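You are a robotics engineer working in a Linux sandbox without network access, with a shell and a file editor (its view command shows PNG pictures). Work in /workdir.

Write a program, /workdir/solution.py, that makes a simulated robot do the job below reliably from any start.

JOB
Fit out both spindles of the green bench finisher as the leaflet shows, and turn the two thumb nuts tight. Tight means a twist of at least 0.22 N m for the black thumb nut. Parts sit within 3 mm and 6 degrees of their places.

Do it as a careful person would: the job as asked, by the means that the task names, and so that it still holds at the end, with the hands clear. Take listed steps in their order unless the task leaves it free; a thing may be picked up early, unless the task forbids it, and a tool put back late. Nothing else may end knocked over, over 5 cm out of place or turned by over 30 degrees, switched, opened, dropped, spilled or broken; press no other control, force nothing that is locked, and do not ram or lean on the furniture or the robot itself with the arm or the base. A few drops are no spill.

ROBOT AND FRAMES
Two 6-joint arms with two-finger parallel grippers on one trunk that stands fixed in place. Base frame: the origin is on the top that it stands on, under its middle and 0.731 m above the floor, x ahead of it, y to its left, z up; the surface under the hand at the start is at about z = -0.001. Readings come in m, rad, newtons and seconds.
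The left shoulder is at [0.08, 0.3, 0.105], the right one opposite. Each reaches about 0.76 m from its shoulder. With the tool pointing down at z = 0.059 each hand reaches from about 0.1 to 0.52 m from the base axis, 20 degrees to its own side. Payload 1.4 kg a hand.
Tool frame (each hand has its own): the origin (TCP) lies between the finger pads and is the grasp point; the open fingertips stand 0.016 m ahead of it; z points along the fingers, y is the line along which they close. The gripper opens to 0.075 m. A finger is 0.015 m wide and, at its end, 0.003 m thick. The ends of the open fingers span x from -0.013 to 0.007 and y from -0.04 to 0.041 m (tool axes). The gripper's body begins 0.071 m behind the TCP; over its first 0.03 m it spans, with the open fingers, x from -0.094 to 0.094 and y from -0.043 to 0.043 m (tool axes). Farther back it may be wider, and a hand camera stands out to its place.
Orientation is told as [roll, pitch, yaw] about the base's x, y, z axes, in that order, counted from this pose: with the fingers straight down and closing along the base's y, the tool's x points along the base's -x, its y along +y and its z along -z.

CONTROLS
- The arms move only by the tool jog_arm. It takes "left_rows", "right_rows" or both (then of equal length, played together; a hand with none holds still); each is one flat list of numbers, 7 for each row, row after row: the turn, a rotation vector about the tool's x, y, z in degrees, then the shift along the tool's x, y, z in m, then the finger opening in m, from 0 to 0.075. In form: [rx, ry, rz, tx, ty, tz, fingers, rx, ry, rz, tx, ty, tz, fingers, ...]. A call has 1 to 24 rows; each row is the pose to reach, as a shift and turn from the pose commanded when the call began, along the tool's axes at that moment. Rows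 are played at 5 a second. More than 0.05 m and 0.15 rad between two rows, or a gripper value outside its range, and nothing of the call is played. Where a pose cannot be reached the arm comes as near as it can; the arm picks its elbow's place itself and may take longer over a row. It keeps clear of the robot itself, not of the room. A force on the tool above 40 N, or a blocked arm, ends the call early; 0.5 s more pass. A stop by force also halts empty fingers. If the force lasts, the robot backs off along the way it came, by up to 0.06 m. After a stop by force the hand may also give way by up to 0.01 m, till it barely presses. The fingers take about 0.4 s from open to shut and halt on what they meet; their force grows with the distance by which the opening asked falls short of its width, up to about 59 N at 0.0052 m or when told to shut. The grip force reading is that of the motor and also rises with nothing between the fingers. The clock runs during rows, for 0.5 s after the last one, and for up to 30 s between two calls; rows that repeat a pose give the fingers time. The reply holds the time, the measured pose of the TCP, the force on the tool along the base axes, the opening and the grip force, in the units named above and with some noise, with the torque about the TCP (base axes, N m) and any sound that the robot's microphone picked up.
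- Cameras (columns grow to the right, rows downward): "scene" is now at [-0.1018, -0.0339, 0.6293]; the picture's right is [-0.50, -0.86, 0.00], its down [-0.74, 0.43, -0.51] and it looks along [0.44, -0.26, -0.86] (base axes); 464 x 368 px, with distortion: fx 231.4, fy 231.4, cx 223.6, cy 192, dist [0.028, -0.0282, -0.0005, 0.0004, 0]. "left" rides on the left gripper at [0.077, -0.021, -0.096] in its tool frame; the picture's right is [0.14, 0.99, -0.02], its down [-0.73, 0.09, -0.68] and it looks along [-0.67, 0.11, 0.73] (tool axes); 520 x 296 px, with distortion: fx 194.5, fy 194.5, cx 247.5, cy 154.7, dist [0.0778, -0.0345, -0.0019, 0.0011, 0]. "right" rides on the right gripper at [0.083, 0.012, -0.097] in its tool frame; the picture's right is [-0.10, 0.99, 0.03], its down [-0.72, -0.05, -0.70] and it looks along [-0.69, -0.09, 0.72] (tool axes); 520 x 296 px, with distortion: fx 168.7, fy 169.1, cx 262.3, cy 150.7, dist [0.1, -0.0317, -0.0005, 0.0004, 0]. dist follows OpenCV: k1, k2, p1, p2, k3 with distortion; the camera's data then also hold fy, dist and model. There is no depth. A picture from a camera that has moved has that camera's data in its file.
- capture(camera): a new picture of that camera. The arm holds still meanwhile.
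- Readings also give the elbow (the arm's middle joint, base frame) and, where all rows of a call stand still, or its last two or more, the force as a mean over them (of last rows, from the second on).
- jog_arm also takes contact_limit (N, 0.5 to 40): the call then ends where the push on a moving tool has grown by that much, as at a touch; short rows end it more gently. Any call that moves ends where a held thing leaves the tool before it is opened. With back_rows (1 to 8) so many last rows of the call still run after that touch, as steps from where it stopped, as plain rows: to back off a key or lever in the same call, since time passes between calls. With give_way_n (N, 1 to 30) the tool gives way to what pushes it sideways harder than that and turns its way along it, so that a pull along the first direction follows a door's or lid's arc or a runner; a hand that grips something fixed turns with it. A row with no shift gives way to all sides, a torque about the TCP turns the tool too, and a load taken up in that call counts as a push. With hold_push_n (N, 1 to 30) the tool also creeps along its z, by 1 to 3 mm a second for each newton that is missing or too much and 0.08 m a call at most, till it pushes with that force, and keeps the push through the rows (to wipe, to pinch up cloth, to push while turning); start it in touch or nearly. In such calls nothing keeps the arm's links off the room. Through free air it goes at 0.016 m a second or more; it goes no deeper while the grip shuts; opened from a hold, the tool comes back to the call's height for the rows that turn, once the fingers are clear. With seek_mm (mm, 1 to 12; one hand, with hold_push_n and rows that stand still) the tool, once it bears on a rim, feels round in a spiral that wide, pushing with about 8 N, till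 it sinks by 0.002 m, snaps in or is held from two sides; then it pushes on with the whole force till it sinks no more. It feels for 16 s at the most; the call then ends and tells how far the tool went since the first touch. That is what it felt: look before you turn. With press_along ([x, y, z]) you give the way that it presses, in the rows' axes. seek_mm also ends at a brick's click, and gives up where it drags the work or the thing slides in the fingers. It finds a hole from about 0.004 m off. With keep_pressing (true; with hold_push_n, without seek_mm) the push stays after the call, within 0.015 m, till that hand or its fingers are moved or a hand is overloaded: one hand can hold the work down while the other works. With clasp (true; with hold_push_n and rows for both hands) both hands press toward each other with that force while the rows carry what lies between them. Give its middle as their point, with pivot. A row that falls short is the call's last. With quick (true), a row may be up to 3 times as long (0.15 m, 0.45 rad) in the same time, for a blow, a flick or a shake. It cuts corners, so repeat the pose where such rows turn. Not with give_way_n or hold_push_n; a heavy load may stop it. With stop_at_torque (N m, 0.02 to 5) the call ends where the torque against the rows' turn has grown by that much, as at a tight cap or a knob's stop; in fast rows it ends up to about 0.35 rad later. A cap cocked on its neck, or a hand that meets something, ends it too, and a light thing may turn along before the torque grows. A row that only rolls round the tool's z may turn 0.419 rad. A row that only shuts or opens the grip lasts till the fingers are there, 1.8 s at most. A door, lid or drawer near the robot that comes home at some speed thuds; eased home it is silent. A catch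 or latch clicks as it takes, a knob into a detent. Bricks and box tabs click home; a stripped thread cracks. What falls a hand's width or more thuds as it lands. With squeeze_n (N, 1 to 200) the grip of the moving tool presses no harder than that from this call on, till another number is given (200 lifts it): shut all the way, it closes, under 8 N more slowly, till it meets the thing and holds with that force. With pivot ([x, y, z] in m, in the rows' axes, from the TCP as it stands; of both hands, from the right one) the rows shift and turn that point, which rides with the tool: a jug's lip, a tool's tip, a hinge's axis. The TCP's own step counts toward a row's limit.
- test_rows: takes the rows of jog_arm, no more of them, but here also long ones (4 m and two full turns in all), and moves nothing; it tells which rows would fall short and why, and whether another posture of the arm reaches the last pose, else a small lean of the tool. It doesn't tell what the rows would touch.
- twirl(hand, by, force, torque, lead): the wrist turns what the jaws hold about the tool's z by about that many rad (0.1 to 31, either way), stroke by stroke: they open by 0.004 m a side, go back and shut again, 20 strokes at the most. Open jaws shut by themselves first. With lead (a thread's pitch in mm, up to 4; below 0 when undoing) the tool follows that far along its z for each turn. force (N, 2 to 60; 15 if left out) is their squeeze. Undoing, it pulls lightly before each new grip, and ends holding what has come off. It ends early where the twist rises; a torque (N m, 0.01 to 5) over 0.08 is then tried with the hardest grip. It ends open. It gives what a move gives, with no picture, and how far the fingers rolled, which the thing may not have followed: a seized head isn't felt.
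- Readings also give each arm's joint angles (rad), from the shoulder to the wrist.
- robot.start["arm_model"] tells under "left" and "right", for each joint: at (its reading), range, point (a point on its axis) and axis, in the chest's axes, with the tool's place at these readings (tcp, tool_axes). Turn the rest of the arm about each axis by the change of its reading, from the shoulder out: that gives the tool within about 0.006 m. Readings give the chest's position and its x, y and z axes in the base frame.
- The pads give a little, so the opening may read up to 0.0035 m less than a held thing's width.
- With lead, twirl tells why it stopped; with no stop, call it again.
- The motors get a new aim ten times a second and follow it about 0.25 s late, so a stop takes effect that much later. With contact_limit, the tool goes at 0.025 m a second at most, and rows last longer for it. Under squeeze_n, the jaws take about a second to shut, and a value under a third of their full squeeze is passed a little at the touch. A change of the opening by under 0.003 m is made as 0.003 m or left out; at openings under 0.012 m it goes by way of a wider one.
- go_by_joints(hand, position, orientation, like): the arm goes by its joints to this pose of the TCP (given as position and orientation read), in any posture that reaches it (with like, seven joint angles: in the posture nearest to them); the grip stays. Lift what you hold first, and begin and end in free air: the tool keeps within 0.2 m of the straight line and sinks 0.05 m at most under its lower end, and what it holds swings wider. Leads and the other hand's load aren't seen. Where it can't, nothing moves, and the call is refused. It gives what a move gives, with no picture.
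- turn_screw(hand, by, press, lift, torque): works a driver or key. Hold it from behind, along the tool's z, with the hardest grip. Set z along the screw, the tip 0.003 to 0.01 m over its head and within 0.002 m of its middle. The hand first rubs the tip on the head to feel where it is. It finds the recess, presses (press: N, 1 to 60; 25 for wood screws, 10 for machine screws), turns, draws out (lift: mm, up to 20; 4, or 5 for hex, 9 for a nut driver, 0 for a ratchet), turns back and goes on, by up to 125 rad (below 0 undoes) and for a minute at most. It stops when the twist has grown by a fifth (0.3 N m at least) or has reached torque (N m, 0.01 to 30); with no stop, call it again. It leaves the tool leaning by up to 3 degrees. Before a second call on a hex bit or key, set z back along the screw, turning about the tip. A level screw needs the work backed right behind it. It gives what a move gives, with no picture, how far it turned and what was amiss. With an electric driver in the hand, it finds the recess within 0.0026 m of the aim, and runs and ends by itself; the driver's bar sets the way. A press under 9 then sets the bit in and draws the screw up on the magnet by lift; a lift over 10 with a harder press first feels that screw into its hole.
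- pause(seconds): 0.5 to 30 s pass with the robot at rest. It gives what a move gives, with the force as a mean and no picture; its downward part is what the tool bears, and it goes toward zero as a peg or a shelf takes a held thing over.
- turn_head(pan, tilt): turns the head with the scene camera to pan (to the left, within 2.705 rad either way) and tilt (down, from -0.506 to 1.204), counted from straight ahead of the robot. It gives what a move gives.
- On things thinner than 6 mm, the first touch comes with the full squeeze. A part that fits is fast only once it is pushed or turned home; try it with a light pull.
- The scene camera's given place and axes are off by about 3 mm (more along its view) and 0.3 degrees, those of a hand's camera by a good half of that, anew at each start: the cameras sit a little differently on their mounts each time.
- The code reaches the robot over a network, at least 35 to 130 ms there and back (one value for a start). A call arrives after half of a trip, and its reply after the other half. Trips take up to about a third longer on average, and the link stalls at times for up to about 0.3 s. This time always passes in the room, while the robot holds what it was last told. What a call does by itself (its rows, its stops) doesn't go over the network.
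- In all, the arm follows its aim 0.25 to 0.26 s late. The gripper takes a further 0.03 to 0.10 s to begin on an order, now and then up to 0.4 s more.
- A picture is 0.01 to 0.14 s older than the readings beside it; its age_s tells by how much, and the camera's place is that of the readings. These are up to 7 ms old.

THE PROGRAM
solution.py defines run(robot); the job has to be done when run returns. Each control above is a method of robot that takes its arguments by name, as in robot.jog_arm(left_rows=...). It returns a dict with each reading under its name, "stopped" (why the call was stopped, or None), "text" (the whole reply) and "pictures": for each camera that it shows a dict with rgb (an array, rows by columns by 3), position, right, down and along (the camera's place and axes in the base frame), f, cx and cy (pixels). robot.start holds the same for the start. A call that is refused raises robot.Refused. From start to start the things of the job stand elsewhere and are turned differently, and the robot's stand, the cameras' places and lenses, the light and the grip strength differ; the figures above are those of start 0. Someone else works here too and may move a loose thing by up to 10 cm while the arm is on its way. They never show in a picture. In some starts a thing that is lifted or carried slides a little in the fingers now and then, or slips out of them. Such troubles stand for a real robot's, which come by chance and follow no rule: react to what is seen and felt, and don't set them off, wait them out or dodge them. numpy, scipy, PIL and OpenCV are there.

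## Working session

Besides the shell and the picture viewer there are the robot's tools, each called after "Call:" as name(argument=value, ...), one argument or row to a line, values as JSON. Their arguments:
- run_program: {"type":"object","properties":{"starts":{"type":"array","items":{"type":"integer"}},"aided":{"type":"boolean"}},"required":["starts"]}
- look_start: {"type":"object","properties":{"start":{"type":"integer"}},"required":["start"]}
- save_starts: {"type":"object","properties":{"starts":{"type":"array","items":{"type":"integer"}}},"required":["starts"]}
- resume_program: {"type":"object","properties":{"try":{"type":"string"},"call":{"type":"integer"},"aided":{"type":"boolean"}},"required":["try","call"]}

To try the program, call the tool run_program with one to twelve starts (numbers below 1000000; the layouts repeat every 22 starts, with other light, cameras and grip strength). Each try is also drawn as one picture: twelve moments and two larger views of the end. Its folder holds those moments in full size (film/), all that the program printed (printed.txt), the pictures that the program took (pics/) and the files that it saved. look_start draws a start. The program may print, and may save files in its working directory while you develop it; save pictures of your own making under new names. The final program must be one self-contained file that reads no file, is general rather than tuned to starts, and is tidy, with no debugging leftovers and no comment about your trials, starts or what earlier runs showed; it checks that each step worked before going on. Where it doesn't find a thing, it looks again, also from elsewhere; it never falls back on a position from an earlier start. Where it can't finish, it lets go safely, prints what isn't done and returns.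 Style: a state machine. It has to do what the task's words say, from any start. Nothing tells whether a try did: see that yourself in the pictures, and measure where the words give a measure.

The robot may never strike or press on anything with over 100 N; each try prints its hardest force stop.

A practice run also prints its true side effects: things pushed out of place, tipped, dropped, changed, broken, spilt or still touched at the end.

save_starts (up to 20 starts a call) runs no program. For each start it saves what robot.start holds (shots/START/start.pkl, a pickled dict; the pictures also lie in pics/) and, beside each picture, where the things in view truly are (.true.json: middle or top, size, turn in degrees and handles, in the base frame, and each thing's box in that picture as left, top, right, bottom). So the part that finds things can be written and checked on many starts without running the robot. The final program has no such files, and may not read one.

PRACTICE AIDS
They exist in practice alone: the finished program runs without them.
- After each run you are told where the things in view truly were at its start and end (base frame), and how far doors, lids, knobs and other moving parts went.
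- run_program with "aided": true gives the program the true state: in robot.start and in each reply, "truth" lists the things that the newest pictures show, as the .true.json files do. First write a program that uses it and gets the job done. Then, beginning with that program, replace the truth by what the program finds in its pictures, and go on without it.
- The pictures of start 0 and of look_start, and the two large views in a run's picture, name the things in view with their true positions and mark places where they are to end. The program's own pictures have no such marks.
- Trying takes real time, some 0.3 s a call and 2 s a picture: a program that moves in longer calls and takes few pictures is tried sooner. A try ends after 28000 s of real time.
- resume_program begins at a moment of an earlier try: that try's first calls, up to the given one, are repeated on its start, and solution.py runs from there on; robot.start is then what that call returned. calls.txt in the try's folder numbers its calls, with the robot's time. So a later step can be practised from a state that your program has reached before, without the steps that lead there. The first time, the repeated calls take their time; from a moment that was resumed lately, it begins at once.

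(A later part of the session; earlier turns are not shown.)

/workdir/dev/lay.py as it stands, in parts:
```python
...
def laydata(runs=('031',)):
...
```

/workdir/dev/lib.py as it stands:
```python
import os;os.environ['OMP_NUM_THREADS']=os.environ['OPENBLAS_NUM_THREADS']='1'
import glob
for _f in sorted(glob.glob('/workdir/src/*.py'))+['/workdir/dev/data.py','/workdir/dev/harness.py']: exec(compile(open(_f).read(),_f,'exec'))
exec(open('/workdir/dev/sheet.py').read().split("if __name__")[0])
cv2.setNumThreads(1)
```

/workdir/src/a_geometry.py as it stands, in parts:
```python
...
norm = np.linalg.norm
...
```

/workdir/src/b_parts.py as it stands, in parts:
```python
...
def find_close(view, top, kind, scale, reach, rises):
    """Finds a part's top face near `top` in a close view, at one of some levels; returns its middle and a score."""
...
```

```bash
cd /workdir && ls . dev v | head -120 && cat dev/t45.py dev/t42.py dev/lay.py
```

```text
.:
__pycache__
dev
mk.sh
pics
runs
seen.png
shots
solution.py
src
src_old
start0
v

dev:
a.py
b.py
bench12.pkl
bench13.pkl
bench14.pkl
bench18.pkl
bench21.pkl
bench33.pkl
bencht4.pkl
bencht5.pkl
c.py
cal.py
cam.py
data.py
e1.py
e2.py
e3.py
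fin.pkl
fit.py
fit2.py
full.py
harness.py
kin.py
lay.py
lib.py
obs.pkl
pnp.py
rec.py
ring0.py
rs.sh
self0.npy
self1.npy
sheet.py
simple.py
sub.py
t.py
t1.py
t10.py
t11.py
t12.py
t13.py
t14.py
t15.py
t16.py
t17.py
t18.py
t19.py
t2.py
t20.py
t21.py
t22.py
t23.py
t24.py
t25.py
t26.py
t27.py
t28.py
t29.py
t3.py
t30.py
t31.py
t32.py
t33.py
t34.py
t35.py
t36.py
t37.py
t38.py
t39.py
t4.py
t40.py
t41.py
t42.py
t43.py
t44.py
t45.py
t5.py
t6.py
t7.py
t8.py
t9.py
tr.py
x1.py
x2.py
x3.py
x4.py
x5.py
x_chatter.py
x_lay.py

v:
a.png
clean029.py
m0.png
m1.png
m2.png
o0.txt
o1.txt
s.png
t.png
__name__='x';exec(open('dev/t42.py').read())
from multiprocessing import Pool
TT={FLANGE:(.25,.04,.07),SPACER:(-.2,-.3,-.55),RED_DRUM:(-.25,.85,.4),YELLOW_DRUM:(-.2,.25,1.25),BRASS_DISC:(-.7,.3,1.05),BLACK_BRUSH:(-1.1,.06,.05),BROWN_BRUSH:(-.75,.33,.33),MOP:(.6,.07,.12),NUT:(-.7,.05,.05)}
def find_on_rim(view,grid,usable,kind,scale):
    tt=np.array(TT[kind]);like=cv2.GaussianBlur(tone(view.rgb)@unit(tt),(0,0),0.6)
    slope=np.dstack(np.gradient(like)[::-1]);slope=(slope*view.free[...,None]/np.hypot(norm(slope,axis=2,keepdims=True),EPS*norm(tt)+.015)).astype(np.float32)
    flat=view._read(like,grid+UP*.7*kind.radius,interpolation=cv2.INTER_LINEAR,borderMode=cv2.BORDER_REPLICATE)-view.table_tone@unit(tt)
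    flat=np.clip(flat,0,1.5*norm(tt)) if CLIP else flat
    blob=-ndimage.gaussian_laplace(flat,.4*np.sqrt(kind.radius*TREAD[kind])/CELL)
    peaks=(blob==ndimage.maximum_filter(blob,7))&usable
    steps=np.arange(-.009,.0091,.0012);G=lattice(steps,steps,np.arange(0,np.pi,.13)).reshape(-1,3);out=[]
    for c in grid[peaks][np.argsort(-blob[peaks])[:12]]:
        C=c+G*[1,1,0];P=tread_points(view,C,G[:,2],kind,scale,SQ);px=view.project(P)
        t=unit(np.roll(px,1,axis=1)-np.roll(px,-1,axis=1));g=view._read(slope,P,interpolation=cv2.INTER_LINEAR)
        inward=SIGN*(t[...,0]*g[...,1]-t[...,1]*g[...,0]);along=np.abs((t*g).sum(-1))
        e=np.maximum(inward-.5*along,-.2)
        sides=np.roll(e,3,axis=1).reshape(-1,4,6).mean(2)
        s=.7*sides.mean(1)+.3*sides.min(1);b=s.argmax()
        tn=tone_at(view,tread_points(view,C[b:b+1],G[b:b+1,2],kind,scale,SQ*.5)[0])
        out.append((s[b],tone_misfit(tn,(tt-[.25,.05,.1],tt+[.25,.05,.1])),C[b],G[b,2],tn))
    return out
EPS,CLIP,SIGN=float(sys.argv[1]),int(sys.argv[2]),int(sys.argv[3])
D=laydata();J={d[-4:]:restore(sorted(glob.glob(d+'/job*.pkl'))[0]) for d in glob.glob('runs/031_*')}
def one(i):
    run,v,T,table,scale,known=D[i];out=[];job=J[run];job.bench.parts=[]
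    obs=job.planner.obstacles(job.arm)+[Post(t,k.radius+.004) for k,t in known]+[Post(job.arm.chain.base,.07)]
    free=(np.min([o.distance(PLAN+UP*table) for o in obs],axis=0)>.003)&(PLAN[...,0]>.03)&(PLAN[...,1]<.3)
    for kind in KINDS:
        t0=time.time();grid=PLAN+UP*(table+kind.radius*scale);us=free&v.shows(grid)&(unit(v.position-grid)[...,2]>.6);done=[]
        for s,m,c,y,tn in sorted(find_on_rim(v,grid,us,kind,scale),key=lambda x:-x[0]):
            if any(norm(c-o)<.02 for o in done): continue
            done.append(c);near=[(k.name,tilt,norm((cc-c)[:2]),abs(wrap(2*(yy-y)))/2) for k,cc,tilt,yy in T if norm((cc-c)[:2])<max(k.radius,.015)]
            out.append((i,kind.name,s,m,near,c,y,tn,time.time()-t0))
    return out
import __main__;__main__.one=one;one.__module__='__main__'
with Pool(2) as p: R=sum(p.map(one,range(0,len(D),2)),[])
pickle.dump(R,open('/tmp/R.pkl','wb'))
for kind in KINDS:
    r=[x for x in R if x[1]==kind.name];f=lambda x:x[2]*np.exp(-.5*x[3]);ok=lambda x:[n for n in x[4] if n[0]==kind.name and 60<n[1]<120]
    tp=[f(x) for x in r if ok(x)];oth=[f(x) for x in r if x[4] and not ok(x)];fp=[f(x) for x in r if not x[4]]
    ye=[np.degrees(ok(x)[0][3]) for x in r if ok(x) and f(x)>.45]
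    if r: print(kind.name,'t%.1f'%np.mean([x[8] for x in r]),'TP',len(tp),(np.percentile(tp or [0],[10,50,90])*100).round(),'yaw',np.percentile(ye or [0],[50,90,100]).round(),'other',(np.sort(oth)[::-1][:3]*100).round(),'FP',(np.sort(fp)[::-1][:20:2]*100).round())
exec(open('dev/lay.py').read())
TREAD={k:k.height for k in KINDS};TREAD.update({NUT:.012,BLACK_BRUSH:.014,BROWN_BRUSH:.014})
SQ=spokes(24)[:,:2]@rot(2,np.pi/24)[:2,:2];SQ=SQ/np.abs(SQ).max(axis=1,keepdims=True)
def tread_points(view,centres,yaws,kind,scale,uv):
    axes=rot(2,yaws)[...,0];aside=unit(np.cross(axes,view.position-centres));toward=np.cross(aside,axes)
    local=np.column_stack([uv[:,0]*kind.radius,np.sqrt(1-uv[:,0]**2)*kind.radius,uv[:,1]*TREAD[kind]/2])*scale
    return centres[:,None]+local@np.stack([aside,toward,axes],axis=1)
def field(view):
    flat=cv2.GaussianBlur(np.log(view.rgb+np.float32(15)),(0,0),0.6)
    g=(cv2.Sobel(flat,-1,1,0)+1j*cv2.Sobel(flat,-1,0,1))/8
    f=(g*g).mean(axis=2)/((np.abs(g)**2).mean(axis=2)+0.03**2)*view.free
    return np.dstack([f.real,f.imag]).astype(np.float32)
def score(view,F,centres,yaws,kind,scale):
    P=tread_points(view,centres,yaws,kind,scale,SQ);px=view.project(P)@[1,1j]
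    t=np.roll(px,1,axis=1)-np.roll(px,-1,axis=1)
    f=view._read(F,P,interpolation=cv2.INTER_LINEAR)@[1,-1j]
    return -(f*np.exp(2j*np.angle(t))).real.mean(axis=1)
if __name__=='__main__':
  D=laydata();ims=[];R=defaultdict(list)
  for run,v,T,table,scale,known in D:
    F=field(v)
    for kind,c,tilt,yaw in T:
        if 60<tilt<120 and v.shows(c+spokes(8)*kind.radius).all() and unit(v.position-c)[2]>.6:
            G=lattice(np.arange(-.008,.0081,.001),np.arange(-.008,.0081,.001),np.arange(0,np.pi,.1)).reshape(-1,3)
            C=np.column_stack([G[:,:2]+c[:2],np.full(len(G),table+kind.radius*scale)]);s=score(v,F,C,G[:,2],kind,scale);b=s.argmax()
            P=tread_points(v,C[b:b+1],G[b:b+1,2],kind,scale,SQ)[0];tn=tone_at(v,tread_points(v,C[b:b+1],G[b:b+1,2],kind,scale,SQ*.5)[0])
            R[kind.name].append([s[b]*100,norm(G[b,:2])*1e3,np.degrees(abs(wrap(2*(G[b,2]-yaw))/2)),*tn*100])
            ims.append(crop(v,c,24,3,f'{s[b]:.2f}',P))
  for k,r in R.items():
    r=np.array(r);print(k,len(r),'score',np.percentile(r[:,0],[0,25,50,100]).round(),'d',np.percentile(r[:,1],[50,100]),'yaw',np.percentile(r[:,2],[50,80,100]).round(),'tone',r[:,3:].min(0).round(),r[:,3:].max(0).round())
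exec(open('dev/lib.py').read())
TN={**{k:v for k,v in NAMES.items()},'black thumb nut':'thumb nut'}
def laydata(runs=('031',)):
    D=[]
    for d in sorted(sum([glob.glob(f'runs/{n}_start*') for n in runs],[])):
        for k in restore(d+'/kept.pkl'):
            if k[0]!='view' or not k[2]: continue
            _,view,truth,table,scale,known=k
            T=[(kind_named(TN[t['name']]),np.array(t['centre']),t['tilt'],np.radians(t['yaw']+90)) for t in truth if t['name'] in TN]
            D.append((d[-4:],view,T,table,scale,known))
    return D
def crop(v,c,half=28,zoom=3,text='',pts=None):
    c0=np.clip(v.project(c).round().astype(int),half,np.array(v.rgb.shape[1::-1])-half)-half
    im=cv2.resize(v.rgb[c0[1]:c0[1]+2*half,c0[0]:c0[0]+2*half],None,fx=zoom,fy=zoom,interpolation=cv2.INTER_CUBIC)
    if pts is not None:
        for u in v.project(pts).reshape(-1,2): cv2.circle(im,tuple(((u-c0+.5)*zoom).astype(int).tolist()),0,(255,0,255),-1)
    cv2.putText(im,str(text),(2,11),0,.4,(255,255,0),1);return im
```

```bash
cd /workdir && cat dev/harness.py dev/x_lay.py dev/full.py dev/sub.py dev/lib.py dev/rs.sh
```

```text
import pickle, time, os, sys, copyreg, traceback
np.set_printoptions(precision=1, suppress=True, linewidth=200)
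cv2.setNumThreads(1)
def kind_named(n): return [k for k in KINDS if k.name==n][0]
class _P(pickle.Pickler):
    def persistent_id(s,o):
        if isinstance(o,Rec): return ('robot',)
        if isinstance(o,Kind): return ('kind',o.name)
        if isinstance(o,type) and globals().get(o.__name__) is o and o.__name__!='Rotation': return ('cls',o.__name__)
class _U(pickle.Unpickler):
    robot=None
    def persistent_load(s,p): return s.robot if p[0]=='robot' else kind_named(p[1]) if p[0]=='kind' else globals()[p[1]]
def restore(path,robot=None):
    u=_U(open(path,'rb'));u.robot=robot;return u.load()
class Rec:
    def __init__(s, robot):
        s.r=robot; s.start=robot.start; s.Refused=robot.Refused; s.log=[('start',{},robot.start,'')]; s.tag=''; s.n=0; s.seen=[]
    def __getattr__(s,n):
        f=getattr(s.r,n)
        def g(**k):
            r=f(**k); s.n+=1; r['_fn']=[x.name for x in traceback.extract_stack()[-6:-1]]
            s.log.append((n,k,r,s.tag)); return r
        return g
    def save(s):
        pickle.dump([(n,k,r if n in('capture','start') else {a:b for a,b in r.items() if a!='pictures'},t) for n,k,r,t in s.log],open('log.pkl','wb'))
    def mark(s,job,name):
        _P(open(f'job{s.n}.pkl','wb')).dump(job); print('== checkpoint',name,s.n)
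def overlay(job,v,centre,rings,text,half=45,zoom=4):
    c=np.clip(v.project(centre).round().astype(int),half,np.array(v.rgb.shape[1::-1])-half)-half
    im=cv2.resize(v.rgb[c[1]:c[1]+2*half,c[0]:c[0]+2*half],None,fx=zoom,fy=zoom,interpolation=cv2.INTER_CUBIC)
    for (p,r),col in zip(rings,[(255,0,0),(0,255,0),(0,128,255),(255,255,0)]*3):
        for u in v.project(p+spokes(12)*r): cv2.circle(im,tuple(((u-c+.5)*zoom).astype(int).tolist()),1,col,-1)
    cv2.putText(im,str(text),(2,11),0,.4,(255,255,0),1);job.robot.seen.append(im)
def save_seen(robot,cols=4):
    ims=robot.seen
    if not ims: return
    h=max(i.shape[0] for i in ims);w=max(i.shape[1] for i in ims);o=np.zeros((-(-len(ims)//cols)*h,cols*w,3),np.uint8)
    for k,i in enumerate(ims): o[k//cols*h:k//cols*h+i.shape[0],k%cols*w:k%cols*w+i.shape[1]]=i
    cv2.imwrite('seen.png',o[...,::-1])
def drive(robot,path=None,first='prepare',extra=None,stop=None,quiet=True):
    robot=Rec(robot);out=sys.stdout;sys.stdout=open('out.txt','w') if quiet else out
    try:
        if path: job=restore('/workdir/runs/%s/job%d.pkl'%path,robot);robot.n=path[1]
        else: job=Job(robot)
        import types;fresh=Job(types.SimpleNamespace(start=pickle.load(open('/workdir/shots/0/start.pkl','rb'))))
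        for a,b in((job,fresh),(job.bench,fresh.bench),(job.arm,fresh.arm),(job.arms['left'],fresh.arms['left'])):
            for k,v in vars(b).items(): vars(a).setdefault(k,v)
        state=getattr(job,first) if first else None
        while state:
            robot.tag=state.__name__
            try: state=state()
            except (Trouble,ValueError,robot.Refused) as t:
                if isinstance(t,ValueError): traceback.print_exc(file=sys.stdout)
                print('TROUBLE',robot.n,end=' ');state=job.react(state,t);SUM.append(f'!{robot.n} {robot.tag}: {str(t)[:90]}')
                if job.troubles>8: raise
            if state is None or state.__name__=='choose':
                if state is None or robot.tag in('survey','recover'): _P(open(f'job{robot.n}.pkl','wb')).dump(job)
                print('@',robot.n,end=' ')
            if stop and stop(job): break
        if extra: extra(job,robot)
    except Exception: traceback.print_exc(file=sys.stdout);SUM.append(traceback.format_exc()[-300:]);_P(open(f'job{robot.n}.pkl','wb')).dump(job);print('@',robot.n)
    finally: sys.stdout.flush();sys.stdout=out;print('left',len(job.steps_left),job.slack_nut,*SUM,sep='; ');robot.save();save_seen(robot,6);_P(open('kept.pkl','wb')).dump(KEPT)
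KEPT=[]
def keep(*a):
    import copy;KEPT.append([copy.copy(x) for x in a])
def TRUE(job,kind=None,side=None):
    r=job.robot.log[-1][2];p=job.arm.pose()[0]
    T=[t for t in r.get('truth',[]) if norm(np.array(t['centre'])-p)<.06 and kind.name.split()[-1] in t['name']]
    if not T: return ''
    t=min(T,key=lambda t:norm(np.array(t['centre'])-p));return (np.array(t['centre'])*1e3).round().astype(int).tolist(),t['tilt'],t['yaw']
SUM=[]
def DEBUG(*a): print(*[round(float(x),2) if isinstance(x,(float,np.floating)) else x for x in a if x is not None])
def truth_near(job,kind,place,since):
    best=None
    for n,k,r,t in job.robot.log[since:]:
        C=[t for t in r.get('truth',[]) if kind.name.split()[-1] in t['name'] and kind.name.split()[0] in t['name']]
        C=[t for t in C if not any(norm(np.array(t['centre'])-o)<.003 for o in job.old)]
        if C: best=min(C,key=lambda t:norm(np.array(t['centre'])[:2]-place[:2]))
    return best
def extra(job,robot):
    rng=np.random.default_rng(int(abs(job.bench.finisher.pose[0])*1e6));arm=job.arm;S=job.strategist;bench=job.bench
    parts=bench.loose()[:15];rng.shuffle(parts)
    for n,part in enumerate(parts):
        kind=part.kind
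        lay=n%2==0
        job.old=[np.array(t['centre']) for t in {tuple(t['centre']):t for _,_,r,_ in robot.log for t in r.get('truth',[])}.values()]
        try:
            if not part.present: continue
            side=[s for k,s in STEPS if k==kind][0]
            g=S.plan_grasp(arm,part,[-0.55,-0.6]) if lay else S.plan_fetch([part],side)
            if g.room<.003 or g.arm is not arm or g.part is not part: continue
            job.grasp=g
            if job.pick()==job.choose: continue
            if lay:
                spot=S.free_spot(arm,kind,0.8)
                mid=arm.load.top-arm.load.axis*kind.height*bench.scale/2
                place=bench.locate(spot.part,UP*kind.radius)
                at=lambda d: arm.reach(mid,place+np.multiply.outer(d,UP),spot.turn)
                job.planner.travel(arm,at(.06));arm.follow(at([.04,.02,.01,.003]));job.way_out=at(APPROACH);job.let_go();job.back_out();z=0
            else:
                job.turn=S.spindle_turn(kind,side,arm.load.lean)[0];job.tip=bench.spindle(side)
                if g.direct and rng.random()<.7:
                    path=job.planner.route(arm,job.over_tip(HOVER),None);k=rng.integers(2,len(path))
                    aims=np.array(arm.leading(path))
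                    if k>4: arm.play(aims[:k-3])
                    aims=aims[max(k-3,0):k+2] if k>4 else aims[:k+2]
                    arm.play(aims,arm.width+.008)
                else: arm.grip(arm.width+.008)
                place=arm.pose()[0];z=place[2];job.let_go();arm.renew_aim()
            since=len(robot.log);job.lose(place)
            for v in range(3):
                job.search();view=bench.views[-2];v2=__import__('copy').copy(view);v2.free=view.free.copy();bench.mask(v2)
                keep('view',v2,robot.log[-2][2].get('truth',[]),bench.table,bench.scale,[(p.kind,bench.top(p)) for p in bench.loose()])
            t=truth_near(job,kind,place,since+1)
            SUM.append(f"{'lay' if lay else 'drop'} {kind.name} z{z*1e3:.0f} "+(f"d{norm(np.array(t['centre'])[:2]-place[:2])*1e3:.0f} h{(t['centre'][2]-bench.table)*1e3:.0f} t{t['tilt']}" if t else '?'))
        except (Trouble,robot.Refused) as e:
            SUM.append('!'+str(e)[:30]);job.recover()
            if arm.load: job.let_go()
def run(robot): drive(robot,stop=lambda job:job.arm.surveyed,extra=extra)
def run(robot): drive(robot)
def sub(f,a,b):
    f='/workdir/src/'+{'a':'a_geometry','b':'b_parts','c':'c_bench','d':'d_arm','e':'e_job'}[f]+'.py'
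    s=open(f).read(); assert s.count(a)==1,(f,a,s.count(a)); open(f,'w').write(s.replace(a,b))
def between(f,a,b,new):
    f='/workdir/src/'+{'a':'a_geometry','b':'b_parts','c':'c_bench','d':'d_arm','e':'e_job'}[f]+'.py'
    s=open(f).read(); i=s.index(a); j=s.index(b,i+1) if b else len(s); open(f,'w').write(s[:i]+new+s[j:])
import os;os.environ['OMP_NUM_THREADS']=os.environ['OPENBLAS_NUM_THREADS']='1'
import glob
for _f in sorted(glob.glob('/workdir/src/*.py'))+['/workdir/dev/data.py','/workdir/dev/harness.py']: exec(compile(open(_f).read(),_f,'exec'))
exec(open('/workdir/dev/sheet.py').read().split("if __name__")[0])
cv2.setNumThreads(1)
#!/bin/sh
# summary of a batch
for d in /workdir/runs/$1_start*; do echo "$(basename $d): $(tail -1 $d/printed.txt | cut -c1-${2:-420})"; done
```

```bash
cd /workdir && cp -r src src_029 && cat > dev/t46.py <<'EOF'
exec(open('dev/lay.py').read())
D=laydata();seen=set();n=0
for run,v,T,table,scale,known in D:
    for kind,c,tilt,yaw in T:
        if 30<tilt<150:
            key=(run,kind.name,tuple(c.round(2)))
            n+=key not in seen;seen.add(key)
            for k,t in known:
                if norm((t-c)[:2])<kind.radius+.008 and (key,k.name) not in seen:
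                    seen.add((key,k.name));print(run,kind.name,tilt,'ghost',k.name,(t-c)*1e3,round(float(find_close(v,t,k,scale,.01,[0.])[1]),2))
print(n)
EOF
python dev/t46.py; sh dev/rs.sh 031 700; df -h /workdir | tail -1
```

```text
3001 brass disc 90 ghost thumb nut [-25.6  10.7  -3.9] 0.68
3002 thumb nut 90 ghost thumb nut [-6.8 -1.3  3.9] 0.21
3004 spacer 90 ghost spacer [-3.  -0.4  5.2] 0.31
3008 spacer 90 ghost spacer [-4.8 -0.5  2.3] 0.0
3008 spacer 90 ghost spacer [-1.2 -3.1  2.3] 0.34
45
031_start3001: left; 15; None; lay thumb nut z0 d9 h17 t90; drop spacer z84 d5 h12 t90; lay flange z0 d17 h19 t90; drop flange z71 d3 h6 t0; lay brass disc z0 d15 h20 t90; drop flange z84 d5 h5 t0; drop red drum z136 d25 h15 t0; drop brown brush z163 d75 h17 t0; lay spacer z0 d6 h11 t90; drop spacer z81 d27 h11 t90; lay black brush z0 d48 h17 t0; drop yellow drum z99 d83 h13 t0; lay thumb nut z0 d7 h16 t90
031_start3002: left; 15; None; lay thumb nut z0 d4 h13 t90; drop spacer z89 ?; lay black brush z0 d53 h14 t0; drop mop z184 d32 h6 t0; lay spacer z0 d5 h7 t90; drop flange z221 d22 h1 t0; lay brass disc z0 d10 h18 t90; drop red drum z260 d690 h-717 t0; lay brown brush z0 d5 h36 t90; drop thumb nut z51 d11 h6 t0; !the right arm was stopped in r; drop yellow drum z232 d159 h18 t90; !the right arm was stopped in r
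031_start3003: left; 15; None; lay spacer z0 d8 h9 t90; drop flange z220 ?; !the thumb nut is not where it ; lay yellow drum z0 d6 h17 t90; drop spacer z61 d38 h8 t90; lay mop z0 d9 h22 t90; drop brass disc z111 ?; drop black brush z237 ?; lay spacer z0 ?; drop thumb nut z78 ?; drop red drum z84 ?
031_start3004: left; 15; None; lay flange z0 d21 h18 t90; drop yellow drum z90 d17 h13 t0; drop thumb nut z85 ?; lay flange z0 d12 h17 t90; drop mop z265 d89 h26 t90; lay brown brush z0 d55 h17 t0; drop spacer z288 d177 h6 t0; lay spacer z0 d6 h10 t90; lay red drum z0 d11 h25 t90; drop spacer z79 d16 h6 t0
031_start3005: left; 15; None; lay flange z0 d4 h18 t90; drop black brush z316 d63 h20 t9; lay flange z0 d13 h17 t90; drop flange z231 ?; lay flange z0 d10 h17 t90; drop mop z86 ?; drop yellow drum z253 ?; drop thumb nut z86 ?; drop spacer z208 ?; drop brown brush z91 d28 h18 t0
031_start3006: left; 15; None; lay brass disc z0 d13 h21 t90; drop yellow drum z260 d347 h19 t90; lay mop z0 d5 h25 t90; drop black brush z257 d124 h18 t180; drop flange z146 d14 h4 t0; lay brown brush z0 d91 h17 t0; !the right arm was stopped in r; lay spacer z0 d6 h10 t90; drop thumb nut z272 d402 h8 t180; lay flange z0 d6 h18 t90; !the spacer is not in the finge; lay flange z0 d8 h18 t90
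031_start3007: left; 15; None; lay spacer z0 d8 h11 t90; drop flange z289 d147 h6 t0; lay thumb nut z0 d36 h10 t0; !the brass disc is not where it; lay flange z0 d7 h19 t90; drop spacer z83 ?; lay spacer z0 d7 h11 t90; drop brown brush z244 d276 h18 t180; drop mop z83 ?; lay flange z0 d7 h19 t90; drop red drum z115 ?; lay black brush z0 d55 h18 t0
031_start3008: left; 15; None; lay flange z0 d12 h19 t90; drop spacer z87 d52 h12 t90; lay thumb nut z0 d9 h17 t90; !no free way for the arm; !the right arm was short of its; drop black brush z158 d29 h18 t0; lay spacer z0 d8 h12 t90; drop yellow drum z214 d150 h15 t180; lay mop z0 d4 h27 t90; drop flange z71 d15 h6 t0; lay brown brush z0 d42 h22 t15; drop red drum z93 d11 h16 t0; drop flange z85 d49 h6 t0
/dev/vda        252G  3.8G   78G   5% /
```

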